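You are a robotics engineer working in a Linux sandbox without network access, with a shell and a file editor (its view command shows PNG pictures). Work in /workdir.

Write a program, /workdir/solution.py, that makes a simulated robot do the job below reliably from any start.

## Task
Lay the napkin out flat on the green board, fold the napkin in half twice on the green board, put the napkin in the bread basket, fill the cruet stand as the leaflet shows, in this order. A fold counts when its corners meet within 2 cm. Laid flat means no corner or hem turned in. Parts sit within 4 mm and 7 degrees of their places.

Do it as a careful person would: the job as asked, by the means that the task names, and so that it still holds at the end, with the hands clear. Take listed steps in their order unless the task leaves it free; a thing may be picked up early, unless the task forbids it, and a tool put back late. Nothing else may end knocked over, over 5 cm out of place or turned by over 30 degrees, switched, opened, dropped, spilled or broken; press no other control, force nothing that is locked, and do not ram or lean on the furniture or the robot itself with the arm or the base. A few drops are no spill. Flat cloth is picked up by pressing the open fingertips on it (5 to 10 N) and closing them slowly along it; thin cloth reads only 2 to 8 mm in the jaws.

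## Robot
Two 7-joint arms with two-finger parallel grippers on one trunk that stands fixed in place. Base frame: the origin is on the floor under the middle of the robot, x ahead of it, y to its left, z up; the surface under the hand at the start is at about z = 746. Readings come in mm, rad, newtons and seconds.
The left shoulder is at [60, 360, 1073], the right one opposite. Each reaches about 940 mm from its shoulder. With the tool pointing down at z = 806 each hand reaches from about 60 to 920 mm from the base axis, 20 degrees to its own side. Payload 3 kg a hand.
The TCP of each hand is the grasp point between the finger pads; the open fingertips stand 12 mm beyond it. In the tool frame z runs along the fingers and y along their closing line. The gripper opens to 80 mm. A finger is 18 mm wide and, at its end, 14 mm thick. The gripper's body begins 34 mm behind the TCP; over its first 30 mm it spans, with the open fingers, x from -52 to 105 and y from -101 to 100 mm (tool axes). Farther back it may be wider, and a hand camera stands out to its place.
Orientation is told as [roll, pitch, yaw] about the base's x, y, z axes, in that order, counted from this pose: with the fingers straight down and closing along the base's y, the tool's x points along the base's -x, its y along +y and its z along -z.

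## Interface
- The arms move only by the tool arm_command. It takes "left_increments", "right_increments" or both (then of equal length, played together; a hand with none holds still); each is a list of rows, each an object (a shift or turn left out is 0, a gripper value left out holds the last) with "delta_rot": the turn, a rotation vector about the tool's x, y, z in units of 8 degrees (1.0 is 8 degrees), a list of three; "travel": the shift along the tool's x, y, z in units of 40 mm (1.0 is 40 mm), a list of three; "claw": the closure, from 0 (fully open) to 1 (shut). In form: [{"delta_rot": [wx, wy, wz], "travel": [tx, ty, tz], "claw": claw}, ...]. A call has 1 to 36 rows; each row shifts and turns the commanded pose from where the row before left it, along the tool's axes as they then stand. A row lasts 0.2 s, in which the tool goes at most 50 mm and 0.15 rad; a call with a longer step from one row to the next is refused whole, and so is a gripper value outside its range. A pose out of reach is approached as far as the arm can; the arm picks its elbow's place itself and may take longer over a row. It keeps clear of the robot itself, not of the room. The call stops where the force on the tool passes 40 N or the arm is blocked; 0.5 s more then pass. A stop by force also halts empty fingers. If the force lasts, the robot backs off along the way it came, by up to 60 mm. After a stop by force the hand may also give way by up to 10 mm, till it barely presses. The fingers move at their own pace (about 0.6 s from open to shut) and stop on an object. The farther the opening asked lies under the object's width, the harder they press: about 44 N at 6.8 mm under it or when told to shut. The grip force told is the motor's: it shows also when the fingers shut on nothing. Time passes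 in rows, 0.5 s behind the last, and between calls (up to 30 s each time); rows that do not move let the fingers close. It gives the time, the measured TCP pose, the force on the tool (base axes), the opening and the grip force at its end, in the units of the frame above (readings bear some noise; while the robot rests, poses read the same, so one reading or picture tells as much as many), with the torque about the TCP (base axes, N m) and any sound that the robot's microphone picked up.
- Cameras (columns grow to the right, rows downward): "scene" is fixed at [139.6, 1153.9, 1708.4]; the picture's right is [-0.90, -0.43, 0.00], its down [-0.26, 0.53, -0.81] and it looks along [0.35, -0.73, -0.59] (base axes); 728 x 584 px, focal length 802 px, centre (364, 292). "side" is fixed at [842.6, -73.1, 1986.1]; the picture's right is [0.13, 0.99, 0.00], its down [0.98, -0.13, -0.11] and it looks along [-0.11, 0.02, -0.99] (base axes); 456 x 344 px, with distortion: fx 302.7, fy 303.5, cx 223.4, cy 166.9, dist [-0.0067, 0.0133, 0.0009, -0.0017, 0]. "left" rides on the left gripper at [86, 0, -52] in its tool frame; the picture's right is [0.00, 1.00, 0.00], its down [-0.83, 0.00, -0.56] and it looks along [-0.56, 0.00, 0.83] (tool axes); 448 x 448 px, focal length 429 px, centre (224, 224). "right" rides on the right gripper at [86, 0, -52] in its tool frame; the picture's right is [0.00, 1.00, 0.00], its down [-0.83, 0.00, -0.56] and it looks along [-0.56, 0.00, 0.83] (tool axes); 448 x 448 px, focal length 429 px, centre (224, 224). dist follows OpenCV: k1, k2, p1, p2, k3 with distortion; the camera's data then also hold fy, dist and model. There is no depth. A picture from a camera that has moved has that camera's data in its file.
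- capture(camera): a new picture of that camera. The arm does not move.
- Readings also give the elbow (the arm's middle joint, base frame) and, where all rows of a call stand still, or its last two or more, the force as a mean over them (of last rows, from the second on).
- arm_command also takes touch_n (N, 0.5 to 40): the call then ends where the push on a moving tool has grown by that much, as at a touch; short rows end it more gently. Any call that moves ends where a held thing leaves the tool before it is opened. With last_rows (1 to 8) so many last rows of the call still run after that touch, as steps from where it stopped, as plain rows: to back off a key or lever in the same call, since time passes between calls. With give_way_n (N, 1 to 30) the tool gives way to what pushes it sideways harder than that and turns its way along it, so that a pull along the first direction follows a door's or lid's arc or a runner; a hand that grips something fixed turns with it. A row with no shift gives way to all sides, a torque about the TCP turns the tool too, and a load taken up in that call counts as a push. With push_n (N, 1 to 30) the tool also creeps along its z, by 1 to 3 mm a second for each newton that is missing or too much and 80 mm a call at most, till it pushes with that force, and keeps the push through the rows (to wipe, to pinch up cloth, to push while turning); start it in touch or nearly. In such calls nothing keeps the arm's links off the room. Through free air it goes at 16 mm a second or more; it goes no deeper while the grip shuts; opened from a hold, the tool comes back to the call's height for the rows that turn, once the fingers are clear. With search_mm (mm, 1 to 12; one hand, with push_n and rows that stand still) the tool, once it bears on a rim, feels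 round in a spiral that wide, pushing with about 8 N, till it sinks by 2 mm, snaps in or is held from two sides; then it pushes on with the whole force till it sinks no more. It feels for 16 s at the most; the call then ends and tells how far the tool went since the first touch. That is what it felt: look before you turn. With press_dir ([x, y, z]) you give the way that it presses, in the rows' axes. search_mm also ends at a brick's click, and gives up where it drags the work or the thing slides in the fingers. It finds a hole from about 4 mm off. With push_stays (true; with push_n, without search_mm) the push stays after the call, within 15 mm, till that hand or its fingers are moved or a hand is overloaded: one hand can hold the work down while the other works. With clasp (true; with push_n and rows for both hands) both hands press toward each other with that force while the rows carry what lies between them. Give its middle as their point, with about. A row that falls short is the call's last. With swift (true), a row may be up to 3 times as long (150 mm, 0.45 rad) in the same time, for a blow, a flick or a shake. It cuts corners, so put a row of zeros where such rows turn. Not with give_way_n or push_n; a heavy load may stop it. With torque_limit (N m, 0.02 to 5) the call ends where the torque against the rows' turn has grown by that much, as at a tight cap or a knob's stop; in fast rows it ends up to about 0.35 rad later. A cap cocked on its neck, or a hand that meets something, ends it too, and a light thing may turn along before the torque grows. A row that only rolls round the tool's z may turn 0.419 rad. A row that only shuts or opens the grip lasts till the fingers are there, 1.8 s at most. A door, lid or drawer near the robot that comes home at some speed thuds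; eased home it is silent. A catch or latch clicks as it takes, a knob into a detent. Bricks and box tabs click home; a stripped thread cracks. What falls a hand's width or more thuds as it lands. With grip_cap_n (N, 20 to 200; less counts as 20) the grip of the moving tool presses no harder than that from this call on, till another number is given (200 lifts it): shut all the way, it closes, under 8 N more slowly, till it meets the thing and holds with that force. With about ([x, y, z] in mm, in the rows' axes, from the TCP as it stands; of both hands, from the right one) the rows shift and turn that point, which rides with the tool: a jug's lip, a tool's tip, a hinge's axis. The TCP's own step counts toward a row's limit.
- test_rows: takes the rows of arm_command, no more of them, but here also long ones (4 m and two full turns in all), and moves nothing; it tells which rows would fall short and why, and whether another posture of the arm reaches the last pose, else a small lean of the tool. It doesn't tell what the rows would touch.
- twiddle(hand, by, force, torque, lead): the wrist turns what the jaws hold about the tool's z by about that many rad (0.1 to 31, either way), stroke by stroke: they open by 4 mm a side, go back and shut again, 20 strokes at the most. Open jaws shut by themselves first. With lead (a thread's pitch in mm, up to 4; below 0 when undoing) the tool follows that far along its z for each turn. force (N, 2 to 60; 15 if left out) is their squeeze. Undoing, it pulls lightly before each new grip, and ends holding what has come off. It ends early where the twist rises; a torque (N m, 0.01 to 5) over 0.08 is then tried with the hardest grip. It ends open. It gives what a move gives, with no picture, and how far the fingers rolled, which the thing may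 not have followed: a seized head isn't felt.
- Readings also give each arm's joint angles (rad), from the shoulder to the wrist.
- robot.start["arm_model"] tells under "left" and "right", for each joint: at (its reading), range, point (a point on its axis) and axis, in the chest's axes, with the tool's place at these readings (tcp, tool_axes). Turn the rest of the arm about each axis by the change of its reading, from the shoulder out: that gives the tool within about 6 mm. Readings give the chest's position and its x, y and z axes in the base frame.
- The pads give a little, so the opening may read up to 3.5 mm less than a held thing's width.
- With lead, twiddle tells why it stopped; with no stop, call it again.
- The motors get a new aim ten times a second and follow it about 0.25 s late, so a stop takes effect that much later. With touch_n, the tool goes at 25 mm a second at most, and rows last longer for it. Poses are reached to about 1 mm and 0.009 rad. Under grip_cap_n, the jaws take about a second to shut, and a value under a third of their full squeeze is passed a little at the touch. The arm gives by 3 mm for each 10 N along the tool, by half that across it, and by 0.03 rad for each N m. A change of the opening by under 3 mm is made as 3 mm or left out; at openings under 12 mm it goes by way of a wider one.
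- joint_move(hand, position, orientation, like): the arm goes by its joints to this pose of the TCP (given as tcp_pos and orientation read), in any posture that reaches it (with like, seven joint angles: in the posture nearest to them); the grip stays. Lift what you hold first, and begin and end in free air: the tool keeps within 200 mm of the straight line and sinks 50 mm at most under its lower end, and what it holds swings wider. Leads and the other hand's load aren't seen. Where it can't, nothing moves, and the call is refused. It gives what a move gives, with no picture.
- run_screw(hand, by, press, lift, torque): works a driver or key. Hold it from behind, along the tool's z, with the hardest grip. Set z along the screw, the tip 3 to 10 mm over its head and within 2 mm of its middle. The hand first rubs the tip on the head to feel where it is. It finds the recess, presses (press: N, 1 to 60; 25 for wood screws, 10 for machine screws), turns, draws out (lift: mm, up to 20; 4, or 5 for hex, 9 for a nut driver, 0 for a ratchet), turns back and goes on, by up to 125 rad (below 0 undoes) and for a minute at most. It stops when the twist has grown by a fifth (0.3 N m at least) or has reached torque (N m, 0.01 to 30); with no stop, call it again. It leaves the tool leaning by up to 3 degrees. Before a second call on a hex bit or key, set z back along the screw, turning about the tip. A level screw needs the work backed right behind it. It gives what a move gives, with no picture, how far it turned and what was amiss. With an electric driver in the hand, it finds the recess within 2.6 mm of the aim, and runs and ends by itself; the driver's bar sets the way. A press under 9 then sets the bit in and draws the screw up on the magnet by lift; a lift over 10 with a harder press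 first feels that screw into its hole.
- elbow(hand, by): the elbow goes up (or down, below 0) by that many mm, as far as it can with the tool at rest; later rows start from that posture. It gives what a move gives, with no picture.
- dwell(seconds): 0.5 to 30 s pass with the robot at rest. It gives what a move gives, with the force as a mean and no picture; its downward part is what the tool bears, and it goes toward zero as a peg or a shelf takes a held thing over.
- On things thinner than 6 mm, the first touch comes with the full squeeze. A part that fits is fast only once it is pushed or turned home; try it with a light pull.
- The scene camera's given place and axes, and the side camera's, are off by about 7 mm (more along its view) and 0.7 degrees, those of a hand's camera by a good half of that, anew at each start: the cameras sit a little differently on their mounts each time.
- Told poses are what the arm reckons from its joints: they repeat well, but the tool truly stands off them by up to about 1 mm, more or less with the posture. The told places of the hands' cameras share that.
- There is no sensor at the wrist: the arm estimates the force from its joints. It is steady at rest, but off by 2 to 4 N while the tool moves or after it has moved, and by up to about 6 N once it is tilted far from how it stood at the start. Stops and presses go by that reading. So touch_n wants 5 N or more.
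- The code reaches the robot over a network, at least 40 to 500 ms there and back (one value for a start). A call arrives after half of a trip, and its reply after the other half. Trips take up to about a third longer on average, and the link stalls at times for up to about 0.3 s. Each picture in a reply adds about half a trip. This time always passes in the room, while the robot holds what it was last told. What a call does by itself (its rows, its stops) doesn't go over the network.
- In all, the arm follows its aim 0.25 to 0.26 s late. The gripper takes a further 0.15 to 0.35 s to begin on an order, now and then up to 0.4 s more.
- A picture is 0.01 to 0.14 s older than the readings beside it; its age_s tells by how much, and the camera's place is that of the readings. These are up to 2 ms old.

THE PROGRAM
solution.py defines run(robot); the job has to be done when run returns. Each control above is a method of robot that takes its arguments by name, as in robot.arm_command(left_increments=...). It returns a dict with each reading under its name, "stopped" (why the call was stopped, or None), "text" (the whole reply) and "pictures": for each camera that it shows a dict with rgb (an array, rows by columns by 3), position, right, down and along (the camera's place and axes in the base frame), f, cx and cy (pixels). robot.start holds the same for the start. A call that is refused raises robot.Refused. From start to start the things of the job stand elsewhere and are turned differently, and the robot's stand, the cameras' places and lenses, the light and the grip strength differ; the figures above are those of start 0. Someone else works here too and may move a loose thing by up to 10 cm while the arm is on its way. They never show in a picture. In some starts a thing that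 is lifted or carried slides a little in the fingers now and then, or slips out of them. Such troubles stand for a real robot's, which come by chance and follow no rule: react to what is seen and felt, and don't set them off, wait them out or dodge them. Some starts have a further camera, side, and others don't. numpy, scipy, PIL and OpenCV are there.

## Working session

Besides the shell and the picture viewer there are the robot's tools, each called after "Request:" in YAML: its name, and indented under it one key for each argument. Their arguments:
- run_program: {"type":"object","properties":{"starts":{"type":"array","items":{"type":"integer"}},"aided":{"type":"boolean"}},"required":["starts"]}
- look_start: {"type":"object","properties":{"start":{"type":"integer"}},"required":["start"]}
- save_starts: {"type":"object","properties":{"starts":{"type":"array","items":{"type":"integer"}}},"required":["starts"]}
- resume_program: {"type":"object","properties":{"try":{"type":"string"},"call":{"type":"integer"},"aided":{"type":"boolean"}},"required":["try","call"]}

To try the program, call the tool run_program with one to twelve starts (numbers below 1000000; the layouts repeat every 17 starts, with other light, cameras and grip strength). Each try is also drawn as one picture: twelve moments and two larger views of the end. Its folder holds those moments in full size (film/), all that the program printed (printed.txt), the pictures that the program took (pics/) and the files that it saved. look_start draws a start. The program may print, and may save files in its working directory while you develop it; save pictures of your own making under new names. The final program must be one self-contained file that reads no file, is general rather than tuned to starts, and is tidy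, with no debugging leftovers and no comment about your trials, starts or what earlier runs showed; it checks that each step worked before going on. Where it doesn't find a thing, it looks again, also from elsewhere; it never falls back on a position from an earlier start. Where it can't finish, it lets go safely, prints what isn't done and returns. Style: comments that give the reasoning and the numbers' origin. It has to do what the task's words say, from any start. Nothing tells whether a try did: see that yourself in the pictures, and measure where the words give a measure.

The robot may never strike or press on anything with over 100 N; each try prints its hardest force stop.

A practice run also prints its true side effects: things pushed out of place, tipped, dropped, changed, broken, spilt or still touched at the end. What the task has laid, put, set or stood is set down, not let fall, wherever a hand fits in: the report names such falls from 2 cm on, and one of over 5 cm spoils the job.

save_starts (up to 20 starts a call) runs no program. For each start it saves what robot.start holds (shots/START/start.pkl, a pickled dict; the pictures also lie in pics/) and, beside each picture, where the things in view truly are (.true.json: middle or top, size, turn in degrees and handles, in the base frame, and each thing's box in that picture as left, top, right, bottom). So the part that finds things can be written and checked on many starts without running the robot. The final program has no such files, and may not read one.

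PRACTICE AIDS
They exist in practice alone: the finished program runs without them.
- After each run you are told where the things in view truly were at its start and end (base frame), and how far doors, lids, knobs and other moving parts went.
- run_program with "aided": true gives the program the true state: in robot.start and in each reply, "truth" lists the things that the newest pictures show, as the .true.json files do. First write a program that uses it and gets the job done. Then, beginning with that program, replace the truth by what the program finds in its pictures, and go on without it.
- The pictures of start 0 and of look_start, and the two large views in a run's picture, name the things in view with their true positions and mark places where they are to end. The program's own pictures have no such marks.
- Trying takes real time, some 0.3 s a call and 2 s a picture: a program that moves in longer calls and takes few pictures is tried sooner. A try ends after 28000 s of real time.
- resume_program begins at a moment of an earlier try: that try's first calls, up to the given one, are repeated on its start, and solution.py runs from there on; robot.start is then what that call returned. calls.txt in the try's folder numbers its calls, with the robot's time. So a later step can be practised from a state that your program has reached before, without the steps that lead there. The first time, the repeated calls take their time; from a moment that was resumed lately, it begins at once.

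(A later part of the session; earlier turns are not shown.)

```bash
cd /workdir && wc -l src/*.py && cat src/g_handle.py
```

```text
   166 src/a_motion.py
   140 src/b_camera.py
    85 src/c_body.py
   155 src/d_room.py
   197 src/e_survey.py
   106 src/f_napkin.py
    77 src/f_shape.py
   260 src/g_handle.py
   203 src/h_spread.py
   177 src/h_then_fold.py
   182 src/i_parts.py
   283 src/j_cruet.py
    28 src/z_main.py
  2059 total


# ----------------------------------------------------------------------------- handling the napkin

PINCH_OPENING = 46.0    # a shorter span of flat cloth does not buckle: the fingers just slide over it
FINGERTIP = 13.5        # the TCP's height when the fingertips rest on one layer
OVERHANG = 19.0         # of a hem over the table's edge: enough for the pads, and not drooping out of their reach


def backed(p, distance):
    """The pose drawn back along its own fingers."""
    return p - np.r_[axes(p)[:, 2] * distance, 0, 0, 0]


def reaching(hand, p):
    """The pose, leaning as far as it takes to bring the wrist neither too far from the shoulder nor too near."""
    p = p.copy()
    while -999 < reach_left(hand, p) < 15 and norm(p[4:]) < 60:
        away = p[:2] - SHOULDER[hand][:2]
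        p[4:] += 3 * unit(away) * (1 if norm(away) > 450 else -1)
    return p


def by_tip(xy, z, yaw, lean, way, opening):
    """The pose that has the end of one finger's pad at a point, with the other finger toward `way`."""
    p = pose((0, 0), 0, yaw, lean)
    _, across, along = axes(p).T
    p[:3] = np.r_[xy, z] + across * np.sign(across[:2] @ way) * opening / 2 - along * 12
    return p


class Hold:
    """How a hand holds a hem by its faces: closing along `way`, with its camera outward.

    Leaning about the closing line leaves the pads as they are; a positive `aside` draws the wrist away from the shoulder."""

    def __init__(self, hand, way, edge):
        self.way, self.edge, self.yaw, self.aside = way, edge, bearing(way) - 90 * OUTWARD[hand], 0.0
        self.aside = min((20 - reach_left(hand, self.at(edge, BOARD_Z, 35, 79))) / 2.2, 20)

    def at(self, xy, z, tilt, opening=0, wider=0.0):
        """The pose with the near fingertip at a point."""
        tip = Rotation.from_rotvec(np.r_[self.way[1], -self.way[0], 0] * tilt, degrees=True).as_matrix()
        p = pose_from(np.zeros(3), tip @ axes(pose((0, 0), 0, self.yaw, heading(self.yaw) * (wider - self.aside))), self.yaw)
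        return by_tip(xy, z + abs(self.aside) / 6, p[3], p[4:], self.way, opening)


class Cloth:
    """Seeing the napkin, taking it, letting it go, smoothing it and sliding it.

    A pinch from above leaves a lasting crease and a long tail. So it serves only to pick the cloth up by its middle;
    a hem is slid a little over the table's front edge and taken by its faces."""

    def __init__(self, worker):
        self.worker, self.board = worker, worker.board
        self.missed = []                                # where pinches have just failed
        self.place = self.board.world((-80, -350))      # where to look for the napkin first

    def see(self):
        """The napkin from above. It is searched for if it is not where it was left."""
        worker = self.worker
        self.let_go()
        worker.go({"left": REST["left"]})
        for spot in [self.place, *self.board.world([(0, 0), (-80, -350), (200, -360), (-200, -100), (200, 0)])]:
            napkin = None
            with contextlib.suppress(GiveUp):
                for _ in range(3):
                    # The fingers cover the picture's near corners, so the napkin is kept toward its far side.
                    napkin = Napkin(worker.look("right", on_level(spot - (70, 0), BOARD_Z), 550, 180), self.board)
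                    snap(napkin)
                    if napkin.area:
                        self.place = (napkin.outline.min(0) + napkin.outline.max(0)) / 2
                    if not len(napkin.cut):
                        break
                    spot = self.place + 35 * unit(napkin.cut.mean(0) - self.place) * (norm(self.place - spot) < 45)
            if napkin and napkin.area:
                return napkin
        raise GiveUp("the napkin is not to be seen")

    def feasible(self, hand, poses, opening):
        """Within reach, clear of the room, and not so far across that the forearm would bar the other arm."""
        good = (reach_left(hand, poses) > 10) & (poses[:, 1] * OUTWARD[hand] > -230)
        if good.any():
            good[good] = self.worker.clearance(poses[good], opening) > 6
        return good

    def level(self, xy, way, opening):
        """Whether both fingertips stand on one level, behind the table's edge."""
        tips = [xy + way * side * (opening / 2 + 12) for side in (1, -1)]
        return self.overhang(tips).max() < -3 and len(set(map(self.worker.surface, tips))) == 1

    def press_on(self, poses, opening, gap=3):
        """Set the fingertips on the cloth and let them settle evenly. A strong push would overshoot on its way in."""
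        worker = self.worker
        stopped = (worker.go({h: backed(p, 60) for h, p in poses.items()}, opening) or
                   worker.move({h: backed(p, gap) for h, p in poses.items()}, 15) or
                   worker.grip(poses, [opening] * (8 + gap // 2), push_n=6, give_way_n=1, grip_cap_n=20))
        if stopped:
            debug("press stopped", stopped[:70], poses)
            self.back_off(poses)
        return not stopped

    def back_off(self, hands):
        self.worker.move({h: backed(self.worker.aim[h], 55) for h in hands}, 20)

    def pinch(self, napkin):
        """Press the right hand's open fingertips on the cloth, well inside its outline, and close them along it."""
        worker, plans = self.worker, []
        opening = PINCH_OPENING + 10 * min(len(self.missed), 3)
        depth = ndimage.distance_transform_edt(napkin.mask)[::10, ::10]
        inner = depth > min(40, depth.max() - 10)
        for xy, deep in zip(napkin.plan.xy[::10, ::10][inner], depth[inner]):
            cost = sum(40 * (norm(xy - spot) < 25) for spot in self.missed) - min(deep, 70) + norm(xy - (500, -250)) / 20
            plans += [(cost + abs(wrap(yaw - 90 - 90 * len(self.missed), 180)) / 30, xy, yaw) for yaw in (0, 45, 90, 135)]
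        for _, xy, yaw in sorted(plans, key=lambda plan: plan[0]):
            p = reaching("right", pose(xy, worker.surface(xy) + FINGERTIP, yaw))
            if self.level(xy, heading(yaw + 90), opening) and self.feasible("right", p[None], opening)[0]:
                break
        else:
            raise GiveUp("the napkin lies out of reach")
        if self.press_on({"right": p}, opening, gap=14):
            worker.grip(["right"], [opening] * 2 + list(np.linspace(opening, 0, 13)[1:]) + [0] * 2, push_n=10)
            worker.held.add("right")
            debug("pinch", p, worker.width("right"))
            self.carry([{"right": raised(worker.aim["right"], 50)}], 12)
        self.missed = [] if worker.held else self.missed + [xy]

    def play(self, stations, step=30.0):
        """Carry the cloth through a list of poses if that way is clear."""
        clear = self.worker.passable({h: [station[h] for station in stations] for h in stations[0]}, 0)
        if not clear:
            debug("play no clear way", stations)
        return clear and self.carry(stations, step)

    def carry(self, stations, step):
        """Move the holding hands through a list of poses. False if one was stopped or has lost the cloth."""
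        worker = self.worker
        stopped = worker.move({h: [station[h] for station in stations] for h in stations[0]}, step)
        lost = {hand for hand in worker.held if not 0.5 < worker.width(hand) < 25}
        worker.held -= lost
        if stopped or lost:
            debug("play", str(stopped)[:60], lost, {h: worker.at(h) for h in stations[0]})
        return not stopped and not lost

    def release(self):
        """Open the hands, which are low over the table, and lift them off the cloth."""
        worker, hands = self.worker, sorted(self.worker.held)
        if hands:
            worker.grip(hands, [10, 20, 30, 40, 50, 50, 50])
            worker.held.clear()
            worker.move({h: reaching(h, raised(worker.aim[h], 60)) for h in hands}, 20)

    def let_go(self):
        """Set down anyhow whatever is still held: near the board's middle or, if there is no way there, straight below."""
        worker = self.worker
        if len(worker.held) == 1:
            worker.go({other_hand(hand): REST[other_hand(hand)] for hand in worker.held})
        if worker.held:
            apart = 125 * (len(worker.held) - 1)
            down = {h: reaching(h, pose(self.board.world((-60, OUTWARD[h] * apart - 40)), BOARD_Z + 40, -90 * OUTWARD[h])) for h in worker.held}
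            if worker.route(down, 50) is None:
                down = {h: raised(worker.aim[h], min(0.0, BOARD_Z + 50 - worker.aim[h][2])) for h in down}
            worker.go(down, step=25)
            self.place = np.mean([worker.aim[h][:2] for h in down], 0)
            self.release()

    def smooth(self, tip, outward):
        """Turn a curled corner out. Tilted, the inner finger holds the cloth while the outer one opens over the flap."""
        worker, plans = self.worker, []
        for hand, half_turns, lean, slant in itertools.product(HANDS, (-1, 0, 1), (0, 10, -10, 20, -20), (0, 12, -12, 24, -24)):
            out = heading(bearing(outward) + slant)
            heel, yaw = tip - out * 44, wrap(bearing(out) - 90, 180) + 180 * half_turns
            path = np.array([by_tip(heel, worker.surface(heel) + high + abs(lean) / 7, yaw, out * tilt + heading(yaw) * lean, out, opening + 28)
                             for high, tilt, opening in ((40, 14, 6), (6, 14, 6), (-0.5, 14, 6), (-0.5, 7, 22), (-0.5, 4, 28), (0, -3, 28))])
            if self.level(heel + out * 28, out, 28) and self.feasible(hand, path, 28).all():
                plans.append((2 * abs(lean) + abs(slant) + abs(yaw + 45 * OUTWARD[hand]) / 10 + 10 * (hand == "left"), hand, path))
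        debug("smooth", tip, len(plans), plans and min(plan[0] for plan in plans))
        if plans:
            _, hand, path = min(plans, key=lambda plan: plan[0])
            if not (worker.go({hand: path[0]}, 6) or worker.move({hand: path[1]}, 12) or
                    worker.move({hand: path[2:]}, 3.5, [6, 6, 22, 28, 28])):
                worker.wait(0.5)
            self.back_off([hand])

    def slide(self, spots, pivot, goal, turn):
        """Press on the cloth at a spot for each hand and drag it, so that `pivot` comes to `goal` and it turns round that."""
        worker, tracks = self.worker, {}
        if len(spots) == 2:
            # Two hands press with shut fingers and keep their cameras away from each other.
            line = wrap(bearing(spots["left"] - spots["right"]) - 90) + 90
            opening, yaws = 0, {"left": [line - 180], "right": [line]}
        else:
            opening, yaws = 80, {"right": [45 - turn / 2 + more for more in (0, 45, -45, 90, -90, 135)]}
        middle = np.mean(list(spots.values()), 0)
        for hand, spot in spots.items():
            for yaw in yaws[hand]:
                # Where one hand is behind the other, both lean apart to make room for their wrists.
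                track = np.array([pose(pivot + (goal - pivot) * part + rotation(turn * part) @ (spot - pivot), BOARD_Z + FINGERTIP + 1,
                                       yaw + turn * part, rotation(turn * part) @ unit(middle - spot) * (10, 0)) for part in np.linspace(0, 1, 10)])
                if hand not in tracks and self.feasible(hand, track, opening).all():
                    tracks[hand] = track
        debug("slide", pivot, goal, turn, list(tracks))
        if len(tracks) < len(spots) or not self.press_on({h: track[0] for h, track in tracks.items()}, opening):
            return False
        stopped = worker.move({h: track[1:] - track[0] + worker.aim[h] for h, track in tracks.items()}, 12, push_n=8)
        self.back_off(spots)
        self.place = goal + rotation(turn) @ (self.place - pivot)
        return not stopped

    def on_edge(self, u, v):
        return self.board.world((self.worker.table_edge + u, v))

    def overhang(self, xy):
        return self.worker.table_edge - self.board.local(xy)[..., 0]

    def at_edge(self, holds, *stations):
        """Paths for the near fingertips; a station is its distance behind the edge, its height, the tilt and the opening."""
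        return {h: [hold.at(hold.edge + heading(self.board.yaw) * u, TABLE_Z + high, tilt, opening) for u, high, tilt, opening in stations]
                for h, hold in holds.items()}

    def apart(self, poses):
        """The poses moved apart till the hands have the room that they are given on free ways."""
        gap = gap_between_arms(poses["left"], poses["right"]) if len(poses) == 2 else math.inf
        return {h: p + np.r_[heading(self.board.yaw + 90) * OUTWARD[h] * max(0.0, 30 - gap) * 0.6, 0, 0, 0, 0] for h, p in poses.items()}

    def scoop(self, spots, way):
        """Bring the near finger up under the overhanging cloth and close the far one on it. `spots` are the v's.

        Returns each hand's hold, or None."""
        worker = self.worker
        holds = {h: Hold(h, way, self.on_edge(0, v)) for h, v in spots.items()}
        # Hands at the two corners of a narrow end must lean apart by 4 degrees each, on the mean.
        close = len(spots) == 2 and spots["left"] - spots["right"] < 200
        asides = np.maximum([hold.aside for hold in holds.values()], -4 * close)
        for hold, aside in zip(holds.values(), asides - (asides.mean() + 4) * close):
            hold.aside = aside
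        along = functools.partial(self.at_edge, holds)
        # Close to the robot an upright tool is in line with the forearm, where the wrist may flip; so it comes in tilted.
        if worker.go(self.apart({h: path[0] for h, path in along((70, 110, 22, 79)).items()}), 79):
            return None
        # The hem droops by up to 18 mm. The tilt keeps the far finger above the cloth; close to the robot
        # there is less room for it, since the gripper's body must stay above the robot's own base.
        low, tilt = (-25, 29) if self.on_edge(0, 0)[0] > 290 else (-19, 21)
        stopped = (worker.move(along((-32, 35, 22, 79)), 25) or worker.move(along((-32, low, tilt, 79), (-7, low, tilt, 79)), 10) or
                   worker.move(along((-3, -9, 29, 79), (-3, 6, 29, 79)), 5) or
                   worker.move(along((1, 6, 22, 0)), 3, [79, 0]) or worker.grip(spots, [0] * 4, grip_cap_n=20))
        debug("scoop", stopped, [worker.width(h) for h in spots], [hold.aside for hold in holds.values()],
              [worker.now[h + "_joint angles"][2:6] for h in spots])
        if not stopped and all(0.5 < worker.width(h) < 17 for h in spots):
            worker.held.update(holds)
            return holds
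        self.leave_edge(holds)
        return None

    def leave_edge(self, holds):
        worker = self.worker
        worker.move(self.at_edge(holds, (-3, 10, 22, 70)), 6, [min(map(worker.width, holds)), 70])
        worker.held.clear()
        worker.move(self.at_edge(holds, (-30, 16, 22, 70), (-30, 40, 22, 70), (70, 110, 22, 70)), 15)
        worker.move(self.apart({h: worker.aim[h] for h in holds}))
```

```bash
cd /workdir && cat src/h_then_fold.py && cat dev/k2.py && cat src/z_main.py
```

```text
# ----------------------------------------------------------------------------- folding and serving

EVEN = 0.9              # the checks of one wavy layer stretch by up to 0.6, those under a flap's edge by 3 and more
ATTEMPTS = 12


def is_folded(napkin, before):
    """Whether the outline is half of the one before, which is given by its left, near, right and far side.

    A layer that misses by 17 mm along the fold's way makes the outline longer by half of that, and wider by all of it if across."""
    sides, (corners, along) = napkin.sides(), napkin.dents()
    longer, wider = sides[::2] - before[::2] / 2, sides[1::2] - before[1::2].max()
    if np.abs(longer).max() < 40:
        debug("folded?", longer, wider, corners, along, napkin.unevenness())
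    return (along < 12 and corners.max() < 20 and np.abs(longer).max() < 8.5 and np.abs(wider).max() < 15 and
            napkin.unevenness() < EVEN)


def lies_as(napkin, before):
    """Whether the cloth has kept its shape, but for what droops over the table's edge."""
    return 0.93 < napkin.area / before.area < 1.04 and napkin.dents()[1] < 12


def unbent(quad, lengths):
    """The quad with its near corners where they would lie if they did not droop, given its left and right side."""
    far_left, near_left, near_right, far_right = quad
    return np.array([far_left, far_left + unit(near_left - far_left) * lengths[0],
                     far_right + unit(near_right - far_right) * lengths[1], far_right])


def reach_beyond(napkin, corner, way, outward):
    """How far the cloth reaches beyond a far corner's expected place, along the fold's way and outward."""
    def reach(start, along, lines):
        points = start + np.arange(-30, 22)[:, None, None] * along + lines
        seen = napkin.plan.at(napkin.plan.seen, points).min(0) > 0.5
        return np.percentile(napkin.plan.at(napkin.mask, points).sum(0)[seen], 30) - 30 if seen.any() else 0.0
    ahead = reach(corner, way, np.arange(-30, -11, 3)[:, None] * outward)
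    return np.array([ahead, reach(corner + way * ahead, outward, np.arange(-22, -7, 3)[:, None] * way)])


class Folder(Spreader):
    """Each fold takes the near edge at the table's front, with all of its layers, and lays it on the far one."""

    def fold_over(self, napkin, near, far, layers):
        """Take the overhanging hem close to its corners and lay it on the far one. Corners are given by hand."""
        worker = self.worker
        way, width = unit(sum(far[h] - near[h] for h in HANDS)), norm(near["left"] - near["right"])
        # On the strip the hands need all the room there is; its left side is the open one, where the layers may not be flush.
        inset = dict(zip(HANDS, (38, 38) if layers == 1 else (18, 12)))
        starts, ends = ({h: line[h] + (line[other_hand(h)] - line[h]) * inset[h] / width for h in HANDS} for line in (near, far))
        holds = self.scoop({h: self.board.local(xy)[1] for h, xy in starts.items()}, way)
        if holds is None:
            return
        # What lies in the jaws reaches beyond the fingertips' place once it is let go.
        tails, wider = {h: self.overhang(xy) - 1 for h, xy in starts.items()}, 6 * (layers - 1)

        def arc(hand, angle, slack, tilt):
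            """On a bow round the fold line, a little inside the cloth's length so that the lower half stays put."""
            half = (ends[hand] - starts[hand]) / 2
            along, high = heading(angle) * (norm(half) - tails[hand] - 6) * (1 - slack)
            return holds[hand].at(starts[hand] + half + unit(half) * (6 - along), BOARD_Z + 10 + high, tilt, 0, wider * min(angle / 85, 1))
        bow = [{h: arc(h, *station) for h in HANDS} for station in
               ((15, 0, 22), (35, 0.03, 20), (60, 0.05, 14), (85, 0.07, 6), (110, 0.12, 0), (135, 0.14, -5), (155, 0.1, -10))]
        self.place = np.mean([ends[h] * 0.6 + starts[h] * 0.4 for h in HANDS], 0)
        if not self.carry(bow, 18):
            # Laid back the way it came, the cloth is likely to be ready for another try.
            passed = np.argmin([norm((station["right"] - worker.aim["right"])[:3]) for station in bow])
            worker.move({h: [station[h] for station in bow[:passed][::-1]] + path for h, path in self.at_edge(holds, (0, 14, 20, 0)).items()}, 18)
            return self.leave_edge(holds)
        # From here each camera sees a far corner. What the closing jaws have drawn in is missing there and is added to the tail.
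        across = rotation(90) @ way
        moved = {h: reach_beyond(Napkin(worker.picture(h), self.board), far[h], way, across * OUTWARD[h]) -
                 reach_beyond(napkin, far[h], way, across * OUTWARD[h]) for h in HANDS}
        aside = np.clip((moved["left"][1] - moved["right"][1]) / 3, -8, 8) * across
        goals = {h: ends[h] + aside + way * (np.clip(1.5 * moved[h][0], -24, 6) - tails[h] - (4, 14)[layers - 1]) for h in HANDS}
        debug("moved", moved, tails, far)
        debug("  true", truly())
        if self.carry([{h: holds[h].at(goals[h], BOARD_Z + 14, -10, 0, wider) for h in HANDS}], 8) or worker.held:
            worker.move({h: holds[h].at(goals[h], BOARD_Z + 14, -5, 50, wider) for h in HANDS}, 5, [0, 50])
            worker.grip(HANDS, [50] * 2)
            worker.held.clear()
        worker.move(self.apart({h: raised(worker.aim[h], 50) for h in HANDS}), 20)

    def fold(self, whole, layers):
        """Fold the flat napkin, or the strip that comes of it, in half. Returns the result, or None if it must be laid flat anew."""
        def ordered(napkin):
            # The strip's open side is the long one that faces away from the robot; it is turned to the left.
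            longest = np.argsort(napkin.sides())[2:] if layers == 2 else [0]
            first = max(longest, key=lambda i: (napkin.quad[i] + napkin.quad[i - 3]) @ heading(self.board.yaw + 45))
            return np.roll(napkin.quad, -first, 0), np.roll(napkin.sides(), -first)

        # The left hand's camera must keep off the bottles; the narrow strip is best taken midway between the shoulders.
        v, leeway = (-37, 10) if layers == 1 else (np.clip(-self.board.centre[1], -95, 25), 15)
        napkin, (_, sides), failed = whole, ordered(whole), False
        for _ in range(14):
            far_left, near_left, near_right, far_right = quad = unbent(ordered(napkin)[0], sides[::2])
            hem, middle = (near_left + near_right) / 2, quad.mean(0)
            turn = wrap(self.board.yaw + 90 - bearing(near_left - near_right))
            debug("hem", self.overhang([near_left, near_right]), self.board.local(hem), turn)
            if not failed and np.abs(self.overhang([near_left, near_right]) - OVERHANG).max() < 4 and abs(self.board.local(hem)[1] - v) < leeway:
                self.fold_over(napkin, {"left": near_left, "right": near_right}, {"left": far_left, "right": far_right}, layers)
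                failed = True
            else:
                if layers == 1:
                    spots = {h: hem + rotation(self.board.yaw - turn) @ (95, 115 * OUTWARD[h]) for h in HANDS}
                    spots["left"] -= heading(self.board.yaw + 90) * max(0.0, self.board.local(spots["left"])[1] - 88)
                else:
                    spots = {h: middle + unit(middle - hem) * far for h, far in zip(HANDS, (-82, 125))}
                # A hem that has been let fall hangs straight down; drawn back onto the table, it straightens.
                goal, failed = self.on_edge(15 if failed else -OVERHANG - 2, v), False
                if not self.slide(spots, middle, goal + rotation(turn) @ (middle - hem), turn):
                    return None
            napkin = self.see()
            if is_folded(napkin, sides):
                return napkin
            if not lies_as(napkin, whole):
                return None
        return None

    def lower_into_basket(self, length, reach):
        """The packet hangs `length` below the fingertips; laid along a diagonal, its tip lies `reach` beyond the middle."""
        worker, basket, plans = self.worker, self.worker.basket, []
        stations = ((reach - 35, length + 55, 35), (reach - 35, length - 5, 35), (reach - 60, length - 30, 35),
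                    (reach - 0.55 * length, 0.62 * length, 30), (reach - 0.85 * length, 0.27 * length, 18), (reach - length + 3, 16, 10))
        for quarter in range(-2, 2):
            way, yaw = heading(basket.yaw + 45 + 90 * quarter), basket.yaw + 135 + 90 * quarter
            leans = [reaching("right", by_tip(basket.centre + way * far, BASKET_Z + high, yaw, way * tilt, way, 0))[4:] for far, high, tilt in stations]
            path = [by_tip(basket.centre + way * far, BASKET_Z + high, yaw, lean, way, 0) for (far, high, _), lean in zip(stations, leans)]
            path.append(by_tip(basket.centre + way * (reach - length - 10), BASKET_Z + 16, yaw, leans[-1] - way * 2, way, 34))
            if reach_left("right", np.array(path)).min() > 4 and worker.clearance(np.array(path), 0).min() > 4:
                plans.append((sum(map(norm, leans)) + abs(yaw - 90) / 10, path))
        debug("basket plans", [plan[0] for plan in plans])
        if not plans:
            raise GiveUp("the hand does not reach into the bread basket")
        over, *down, opened_up = min(plans, key=lambda plan: plan[0])[1]
        if self.play([{"right": over}], 25) and self.play([{"right": p} for p in down], 13):
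            worker.move({"right": opened_up}, 4, [0, 34])
            worker.grip(["right"], [34] * 3)
            worker.held.clear()
            worker.move({"right": reaching("right", raised(worker.aim["right"], 70))}, 15)
        self.place = worker.aim["right"][:2]

    def serve(self, folded):
        """Take the packet by the corner where its four layers end, and lay it in the basket. True once it is seen there."""
        worker, packet, loose = self.worker, folded, heading(self.board.yaw + 45)
        for _ in range(8):
            middle = packet.quad.mean(0)
            tip = max(packet.quad, key=lambda corner: (corner - middle) @ loose)
            turn, reach, loose = wrap(self.board.yaw + 180 - bearing(tip - middle)), norm(tip - middle), -heading(self.board.yaw)
            if abs(turn) < 7 and abs(self.overhang(tip) - 32) < 6:
                v, length = self.board.local(tip)[1], 2 * reach - self.overhang(tip) + 4
                if holds := self.scoop({"right": v}, heading(self.board.yaw)):
                    lift = ((5, 44, 15), (50, 134, 10), (110, length + 55, 10))
                    if self.carry([{"right": holds["right"].at(self.on_edge(u, v), BOARD_Z + high, tilt)} for u, high, tilt in lift], 20):
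                        self.lower_into_basket(length, reach + 9)
            else:
                if not self.slide({"right": middle}, middle, self.on_edge(reach - 32, -60), turn * 1.02):
                    return False
                worker.locate_basket()
            packet = self.see()
            debug("in basket", worker.basket.local(packet.quad.mean(0)), packet.sides(), packet.unevenness())
            if worker.basket.covers(packet.outline, -4).all():
                return np.abs(packet.sides() - SIDE / 2).max() < 22 and packet.unevenness() < EVEN
            if not lies_as(packet, folded):
                return False
        return False

    def fold_and_serve(self):
        """Whatever slips or misses its mark, the napkin is laid flat again and the steps are made anew."""
        for _ in range(ATTEMPTS):
            strip = self.fold(self.lay_flat(), 1)
            packet = strip and self.fold(strip, 2)
            if packet and self.serve(packet):
                return
        raise GiveUp("the napkin does not lie folded in the basket")
def run(robot):
    robot,A=known(robot); C=Folder(A); real=A.width; A.width=lambda h:max(2.0,real(h)); B=A.board; e=A.table_edge
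    A.go({'left':REST['left']}); N=Napkin(A.picture('right'),B)
    old=C.carry
    def carry(st,step):
        for s in st:
            r=old([s],step); debug('    j',[A.now[h+'_joint angles'][4:6] for h in s],r)
            if not r: return r
        return r
    C.carry=carry
    for v,half,layers in ((np.clip(-B.centre[1],-95,25),84,2),(-37,167,1)):
        debug('FOLD',layers,v,A.now['time'])
        C.fold_over(N,{h:B.world((e-19,v+OUTWARD[h]*half)) for h in HANDS},{h:B.world((e+315,v+OUTWARD[h]*half)) for h in HANDS},layers)
        A.go({'left':REST['left']}); A.look('right',on_level(B.world((-150,-40)),BOARD_Z),550,180)
    debug('SERVE'); holds=C.scoop({'right':-60},heading(B.yaw))


# ----------------------------------------------------------------------------- the job

def withdraw(worker):
    """Open the hands, which hold nothing aloft by now, and take them away from the work."""
    for hand in HANDS:
        with contextlib.suppress(worker.robot.Refused):
            worker.grip([hand], [max(worker.width(hand), 40)] * 3)
            worker.held.discard(hand)
            if worker.go({hand: REST[hand]}):
                worker.move({hand: reaching(hand, raised(worker.aim[hand], 100))}, 20)


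def run(robot):
    worker = Worker(robot)
    open_steps = ["the napkin is not folded and in the bread basket", "the cruet stand is not filled"]
    try:
        worker.survey()
        worker.locate_basket()
        worker.feel_table_edge()
        Folder(worker).fold_and_serve()
        del open_steps[0]
        Cruets(worker).fill()
        del open_steps[0]
    except (GiveUp, robot.Refused) as reason:
        print(f"Not done: {'; '.join(open_steps)}. Reason: {reason}")
    withdraw(worker)
```

```bash
cd /workdir && cat src/a_motion.py src/c_body.py src/d_room.py
```

```text
import contextlib
import copy
import functools
import itertools
import math

import cv2
import numpy as np
from scipy import ndimage, optimize, signal
from scipy.spatial.transform import Rotation

HANDS = ("left", "right")
OUTWARD = {"left": 1, "right": -1}


class GiveUp(Exception):
    """A step cannot be finished."""


def other_hand(hand):
    return HANDS[hand == "left"]


def unit(v):
    v = np.asarray(v, float)
    return v / max(np.linalg.norm(v), 1e-9)


def heading(degrees):
    return np.array([math.cos(math.radians(degrees)), math.sin(math.radians(degrees))])


def bearing(v):
    return math.degrees(math.atan2(v[1], v[0]))


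def wrap(degrees, period=360.0):
    return (degrees + period / 2) % period - period / 2


def norm(v):
    return float(np.linalg.norm(v))


# ----------------------------------------------------------------------------- poses
# A pose is (x, y, z, yaw, lean_x, lean_y) in mm and degrees. The tool is turned by yaw
# about the vertical and then tipped so that its fingers point along the lean vector.
# Yaw is never wrapped, so a straight blend of two poses stays inside the wrist's range.

TOOL_DOWN = np.diag([-1.0, 1.0, -1.0])


def pose(xy, z, yaw=0.0, lean=(0.0, 0.0)):
    return np.array([xy[0], xy[1], z, yaw, lean[0], lean[1]], float)


def raised(p, dz):
    return p + [0, 0, dz, 0, 0, 0]


def blend(path, at):
    """Poses between the waypoints of a path; whole numbers are the waypoints themselves."""
    return np.column_stack([np.interp(at, np.arange(len(path)), column) for column in np.transpose(path)])


def axes(p):
    """The tool's axes as columns, for one pose or for an array of poses."""
    p = np.asarray(p, float)
    zero = np.zeros_like(p[..., 0])
    tip = Rotation.from_rotvec(np.stack([p[..., 5], -p[..., 4], zero], -1), degrees=True)
    turn = Rotation.from_rotvec(np.stack([zero, zero, p[..., 3]], -1), degrees=True)
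    return (tip * turn).as_matrix() @ TOOL_DOWN


def pose_from(position, tool_axes, near_yaw):
    z = tool_axes[:, 2]
    lean = unit(z[:2]) * math.degrees(math.atan2(norm(z[:2]), -z[2]))
    turn = axes(pose((0, 0), 0, 0, lean)).T @ tool_axes
    yaw = -math.degrees(math.atan2(turn[1, 0], turn[0, 0]))
    return pose(position, position[2], near_yaw + wrap(yaw - near_yaw), lean)


class Arms:
    """Turns waypoints into rows and keeps track of where the hands were sent."""

    def __init__(self, robot):
        self.robot = robot
        self.now = robot.start
        self.aim = {}
        for hand in HANDS:
            shoulder, *_, wrist = self.now[hand + "_joint angles"]
            self.aim[hand] = pose((0, 0), 0, math.degrees(wrist - shoulder) * (1 if hand == "left" else -1))
            self.aim[hand] = self.at(hand)

    def tool_axes(self, hand):
        return Rotation.from_euler("xyz", self.now[hand + "_orientation"]).as_matrix() @ TOOL_DOWN

    def at(self, hand):
        return pose_from(self.now[hand + "_tcp_pos"], self.tool_axes(hand), self.aim[hand][3])

    def width(self, hand):
        return self.now[hand + "_grip_width"]

    def force(self, hand):
        return np.array(self.now[hand + "_ft_force"], float)

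    def send(self, rows, **options):
        self.now = self.robot.arm_command(**{h + "_increments": r for h, r in rows.items()}, **options)
        return self.now["stopped"]

    def resync(self, hand):
        """After a stop the commanded pose is unknown: the arm gives 0.3 mm per N along the tool."""
        self.aim[hand] = raised(self.at(hand), -0.3 * max(self.force(hand)[2], 0.0))

    def move(self, paths, step=45.0, opening=None, **options):
        """Play one waypoint or a list of them for each hand, in step. Returns why it stopped, or None.

        The opening is one value, or a list with one for the start and one for each waypoint."""
        paths = {h: np.vstack([self.aim[h], p]) for h, p in paths.items()}
        legs = np.array([np.diff(p, axis=0) for p in paths.values()])
        turn = np.abs(legs[..., 3]) + np.linalg.norm(legs[..., 4:], axis=-1)
        # A row may turn 8.6 degrees; slow moves turn more slowly too.
        cost = np.maximum(np.linalg.norm(legs[..., :3], axis=-1) / step, turn / min(8.0, 2 + step / 5)).max(0)
        if np.all(np.abs(legs[..., [0, 1, 2, 4, 5]]) < 1e-6) and step >= 45:
            cost = turn.max(0) / 22
        stations = np.r_[0, np.cumsum(np.maximum(cost, 1e-6))]
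        times = np.linspace(0, stations[-1], math.ceil(stations[-1] - 1e-9) + 1)
        # The jaws follow their orders about 0.3 s later than the arm does, so they get them a row and a half sooner.
        claws = [{}] * len(times) if opening is None else [
            {"claw": 1 - w / 80} for w in np.interp(times + 1.5, stations, np.broadcast_to(opening, len(stations)))]
        tracks, rows = {}, {}
        for hand, path in paths.items():
            track = blend(path, np.interp(times, stations, np.arange(len(path))))
            frames = axes(track)
            back = frames[:-1].transpose(0, 2, 1)
            shifts = np.einsum("nij,nj->ni", back, np.diff(track[:, :3], axis=0)) / 40
            turns = Rotation.from_matrix(back @ frames[1:]).as_rotvec(degrees=True) / 8
            tracks[hand] = track
            rows[hand] = [{"travel": s.tolist(), "delta_rot": t.tolist(), **c} for s, t, c in zip(shifts, turns, claws[1:])]
        for first in range(0, len(times) - 1, 36):
            stopped = self.send({h: r[first:first + 36] for h, r in rows.items()}, **options)
            for hand, track in tracks.items():
                self.aim[hand] = track[min(first + 36, len(times) - 1)]
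                miss = self.at(hand) - self.aim[hand]
                if norm(miss[:3]) > 12 or norm(miss[3:]) > 4:
                    stopped = stopped or f"the {hand} hand fell short by {norm(miss[:3]):.0f} mm"
            for hand in tracks:
                miss = self.at(hand) - self.aim[hand]
                if stopped or "push_n" in options:
                    self.resync(hand)
                elif norm(self.force(hand)) < 4.5 and (norm(miss[:3]) > 1.6 or norm(miss[3:]) > 0.8):
                    self.aim[hand] = self.at(hand)
            if stopped:
                return stopped
        return None

    def grip(self, hands, openings, **options):
        """Drive the jaws through a list of openings (mm) with the tools at rest."""
        stopped = self.send({h: [{"claw": 1 - w / 80} for w in openings] for h in hands}, **options)
        if stopped or "push_n" in options:
            for hand in hands:
                self.resync(hand)
        return stopped

    def wait(self, seconds):
        self.now = self.robot.dwell(seconds=seconds)


# ----------------------------------------------------------------------------- reach and clearance

SHOULDER = {"left": np.array([60.0, 360.0, 1073.0]), "right": np.array([60.0, -360.0, 1073.0])}
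ARM_SPAN = 719.0        # shoulder to wrist centre with the arm straight, from the arm model
ARM_FOLDED = 230.0      # the same with the elbow 5 degrees from its end
WRIST_BACK = 207.0      # the wrist centre lies this far behind the TCP ...
WRIST_ASIDE = 88.0      # ... and this far off the tool's axis, toward the shoulder
# Joint 7 turns from -209 to 119 degrees (mirrored on the right); 15 degrees are kept in hand.
YAW_RANGE = {"left": (-194.0, 104.0), "right": (-104.0, 194.0)}


def wrist_centres(hand, poses):
    z = axes(poses)[..., 2]
    on_axis = poses[..., :3] - WRIST_BACK * z
    home = SHOULDER[hand] - on_axis
    home -= z * (home * z).sum(-1, keepdims=True)
    return on_axis + WRIST_ASIDE * home / np.linalg.norm(home, axis=-1, keepdims=True)


def reach_left(hand, poses):
    """How many mm of reach are to spare at each pose; none at all where the wrist cannot turn that far."""
    poses = np.asarray(poses, float)
    arm = wrist_centres(hand, poses) - SHOULDER[hand]
    turn = poses[..., 3] - np.degrees(np.arctan2(arm[..., 1], arm[..., 0]))
    low, high = YAW_RANGE[hand]
    far = np.linalg.norm(arm, axis=-1)
    spare = np.minimum(ARM_SPAN - far, far - ARM_FOLDED)
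    return np.where((turn < low) | (turn > high), -1000.0, spare)


def box_points(x, y, z, pitch):
    """Points on the faces of a box given by its three ranges."""
    ticks = [np.linspace(a, b, max(2, math.ceil(abs(b - a) / pitch) + 1)) for a, b in (x, y, z)]
    grid = np.stack(np.meshgrid(*ticks, indexing="ij"), -1)
    inner = np.zeros(grid.shape[:3], bool)
    inner[1:-1, 1:-1, 1:-1] = True
    return grid[~inner]


def finger_points(opening):
    """The pads are 18 x 14 mm; toward the body the fingers bend outward by 12 mm."""
    half = opening / 2
    finger = np.vstack([box_points((-9, 9), (half, half + 14), (-6, 12), 6),
                        box_points((-10, 10), (half + 10, half + 20), (-15, -15), 6),
                        box_points((-11, 11), (half + 12, half + 26), (-34, -24), 8)])
    return np.vstack([finger, finger * [1, -1, 1]])


def body_points():
    """The gripper behind the fingers, as measured in pictures of one hand taken by the other."""
    around = np.array([heading(a) for a in range(0, 360, 20)])
    parts = [box_points((-20, 20), (-102, 102), (-62, -34), 10),
             box_points((-27, 27), (-102, 102), (-122, -76), 16),
             box_points((-52, -25), (-16, 16), (-90, -54), 10),
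             box_points((76, 110), (-16, 16), (-93, -58), 11)]
    parts += [box_points((x, x), (-8, 8), (-122 + 0.45 * x, -106 + 0.45 * x), 16) for x in range(30, 80, 10)]
    parts += [np.column_stack([around * radius, np.full(len(around), z)])
              for radius, z in ((46, -120), (90, -125), (90, -155), (46, -190), (60, -230), (60, -300))]
    return np.vstack(parts)


BODY = body_points()


def hand_points(poses, points):
    poses = np.asarray(poses, float)
    return poses[..., None, :3] + points @ np.swapaxes(axes(poses), -1, -2)


def arm_points(hand, p):
    """A coarse outline of hand, wrist and forearm, as centres and radii of balls."""
    tool = np.array([[0, y, z] for y in (-75, -25, 25, 75) for z in (-55, -95)] +
                    [[0, 0, -5], [93, 0, -75], [-35, 0, -72], [0, 0, -150], [0, 0, -210], [0, 0, -260]], float)
    radii = [33] * 8 + [30, 25, 25, 85, 55, 55] + [85, 70, 70]
    wrist = wrist_centres(hand, p)
    elbow = (wrist + SHOULDER[hand]) / 2 + [0, 0, 180]
    forearm = [wrist + (elbow - wrist) * k for k in (0, 0.3, 0.6)]
    return np.vstack([hand_points(p, tool), forearm]), np.array(radii, float)


def gap_between_arms(left, right):
    (a, ra), (b, rb) = arm_points("left", left), arm_points("right", right)
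    return float((np.linalg.norm(a[:, None] - b[None], axis=-1) - ra[:, None] - rb[None]).min())


# ----------------------------------------------------------------------------- obstacles and paths

BOARD_Z = 746.0             # the top of the board, as the task gives it
TABLE_Z = BOARD_Z - 6       # the board is 6 mm thick
REST = {"left": pose((360, 500), 1090), "right": pose((360, -500), 1090)}
ELBOW_UP = [0.0, 0.0, 0.0, 2.1, 0.0, 1.06, 0.0]     # joint angles of an arm that lies in one upright plane


def rotation(degrees):
    return np.column_stack([heading(degrees), heading(degrees + 90)])


def outside(*excess):
    """Signed distance from a solid, given by how far each of its bounds is passed."""
    return np.sqrt(sum(np.maximum(e, 0) ** 2 for e in excess)) + np.minimum(np.maximum.reduce(excess), 0)


class Block:
    """An upright box that stands on the table."""

    def __init__(self, centre, yaw, half, top):
        self.centre, self.yaw, self.half, self.top = np.array(centre, float), yaw, np.array(half, float), top

    def local(self, points):
        return (np.asarray(points, float)[..., :2] - self.centre) @ rotation(self.yaw)

    def world(self, local):
        return self.centre + np.asarray(local, float) @ rotation(self.yaw).T

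    def covers(self, xy, margin=0.0):
        return np.all(np.abs(self.local(xy)) < self.half + margin, -1)

    def corners(self):
        return self.world(self.half * [[1, 1], [-1, 1], [-1, -1], [1, -1]])

    def distance(self, points):
        beyond = np.abs(self.local(points)) - self.half
        return outside(beyond[..., 0], beyond[..., 1], points[..., 2] - self.top)


class Basket(Block):
    """An open box with walls 15 mm thick."""

    def distance(self, points):
        beyond = (np.abs(self.local(points)) - self.half).max(-1)
        return outside(beyond, -15 - beyond, points[..., 2] - self.top)


class Post:
    """An upright cylinder that stands on the table."""

    def __init__(self, centre, radius, top):
        self.centre, self.radius, self.top = np.array(centre, float), radius, top

    def distance(self, points):
        return outside(np.linalg.norm(points[..., :2] - self.centre, axis=-1) - self.radius, points[..., 2] - self.top)


class Leaflet:
    """The leaflet, 265 mm high, leans back by 27 degrees from its foot. It stands behind the board's left half."""

    def __init__(self, board, gap=0.0, turn=0.0):
        self.foot = Block(board.world((board.half[0] + gap, 310)), board.yaw + turn, (0, 0), TABLE_Z)

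    def distance(self, points):
        ahead, aside = np.moveaxis(self.foot.local(points), -1, 0)
        face = (points[..., 2] - TABLE_Z) * math.sin(0.45) - ahead * math.cos(0.45)
        return outside(face, -350 - aside, points[..., 2] - (TABLE_Z + 270))


class Planner(Arms):
    """Arms that find their way round what stands on the table, and round each other."""

    def __init__(self, robot):
        super().__init__(robot)
        self.obstacles = []
        self.load = np.zeros((0, 3))    # outline of what is carried, in the tool's axes
        self.held = set()               # the hands that hold the cloth

    def clearance(self, poses, opening, obstacles=None):
        """The least gap between the hand and the room, for each pose. Fingertips may touch the table."""
        points = hand_points(poses, np.vstack([BODY, self.load, finger_points(opening)]))
        gap = points[..., :len(BODY) + len(self.load), 2].min(-1) - BOARD_Z
        for obstacle in self.obstacles if obstacles is None else obstacles:
            gap = np.minimum(gap, obstacle.distance(points).min(-1))
        return gap

    def passable(self, paths, opening, start=None):
        tracks = {}
        for hand in HANDS:
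            path = np.vstack([(start or self.aim)[hand], *paths.get(hand, [])])
            tracks[hand] = blend(path, np.linspace(0, len(path) - 1, 43))
            if hand in paths:
                gap = self.clearance(tracks[hand], max(opening or 0, self.width(hand)))
                reach = reach_left(hand, tracks[hand])
                if gap.min() < min(15, gap[0] - 1, gap[-1] - 1) or reach.min() < min(5, reach[0] - 1, reach[-1] - 1):
                    return False
        gap = [gap_between_arms(*pair) for pair in zip(tracks["left"][::3], tracks["right"][::3])]
        return min(gap) >= min(20, gap[0] - 1, max(gap[-1] - 1, 0))

    def route(self, goals, opening):
        """The lowest clear way to the goals: straight, in a bow round the shoulder, or up, across and down."""
        ways = [{hand: [goal] for hand, goal in goals.items()}]
        for near in (0.5, 0.8, 0.2):
            ways.append({h: [self.aim[h] + (goal - self.aim[h]) * near + [130, 0, 0, 0, 0, 0], goal] for h, goal in goals.items()})
        # The high ways are drawn in toward the rest if the reach is short.
        for pull, height in itertools.product((0.0, 0.12, 0.3), (850, 920, 990, 1060, 1130)):
            ways.append({})
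            for hand, goal in goals.items():
                ends = [raised(p, max(0.0, height - p[2])) for p in (self.aim[hand], goal)]
                for end in ends:
                    end[:2] += pull * (REST[hand][:2] - end[:2])
                ways[-1][hand] = ends + [goal]
        return next((way for way in ways if self.passable(way, opening)), None)

    def lift_elbow(self, hand):
        """The elbow wanders aside as the tool turns, into the other arm's way. Joints 2 and 3 tell how far."""
        joints = self.now[hand + "_joint angles"]
        if abs(math.sin(joints[1]) * math.sin(joints[2])) > 0.17:
            self.now = self.robot.elbow(hand=hand, by=300)

    def wound_up(self, hand):
        """Passing the upright, the upper arm may wind round by half a turn and come near the ends of its joints."""
        empty = hand not in self.held and not len(self.load)
        return empty and abs(self.now[hand + "_joint angles"][2]) > 1.3

    def unwind(self, hand):
        """A move by the joints strays from its line, so it is made only high above everything."""
        for goal in (self.aim[hand], REST[hand]):
            if self.wound_up(hand) and goal[2] > 1080 and (way := self.route({hand: goal}, None)):
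                self.move(way)
                if self.at(hand)[2] > 1060:
                    with contextlib.suppress(self.robot.Refused):
                        angles = Rotation.from_matrix(axes(goal) @ TOOL_DOWN).as_euler("xyz")
                        self.now = self.robot.joint_move(hand=hand, position=goal[:3].tolist(), orientation=angles.tolist(), like=ELBOW_UP)
                        self.aim[hand] = goal.copy()
                    debug("unwind", hand, goal, self.now[hand + "_joint angles"], self.at(hand) - goal)

    def go(self, goals, opening=None, step=45.0):
        """Travel through free air. An empty hand that is in the way goes to its rest first."""
        for _ in range(2):
            for hand in goals:
                self.unwind(hand)
            way = self.route(goals, opening)
            for hand in sorted(set(HANDS) - set(self.held), key=lambda h: (h in goals, h)):
                if way is None and (aside := self.route({hand: REST[hand]}, None)) and not self.move(aside, step):
                    way = self.route(goals, opening)
            stopped = "no clear way" if way is None else self.move(way, step, opening)
            if not any(map(self.wound_up, goals)):
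                break
        for hand in goals:
            self.lift_elbow(hand)
        return stopped
```

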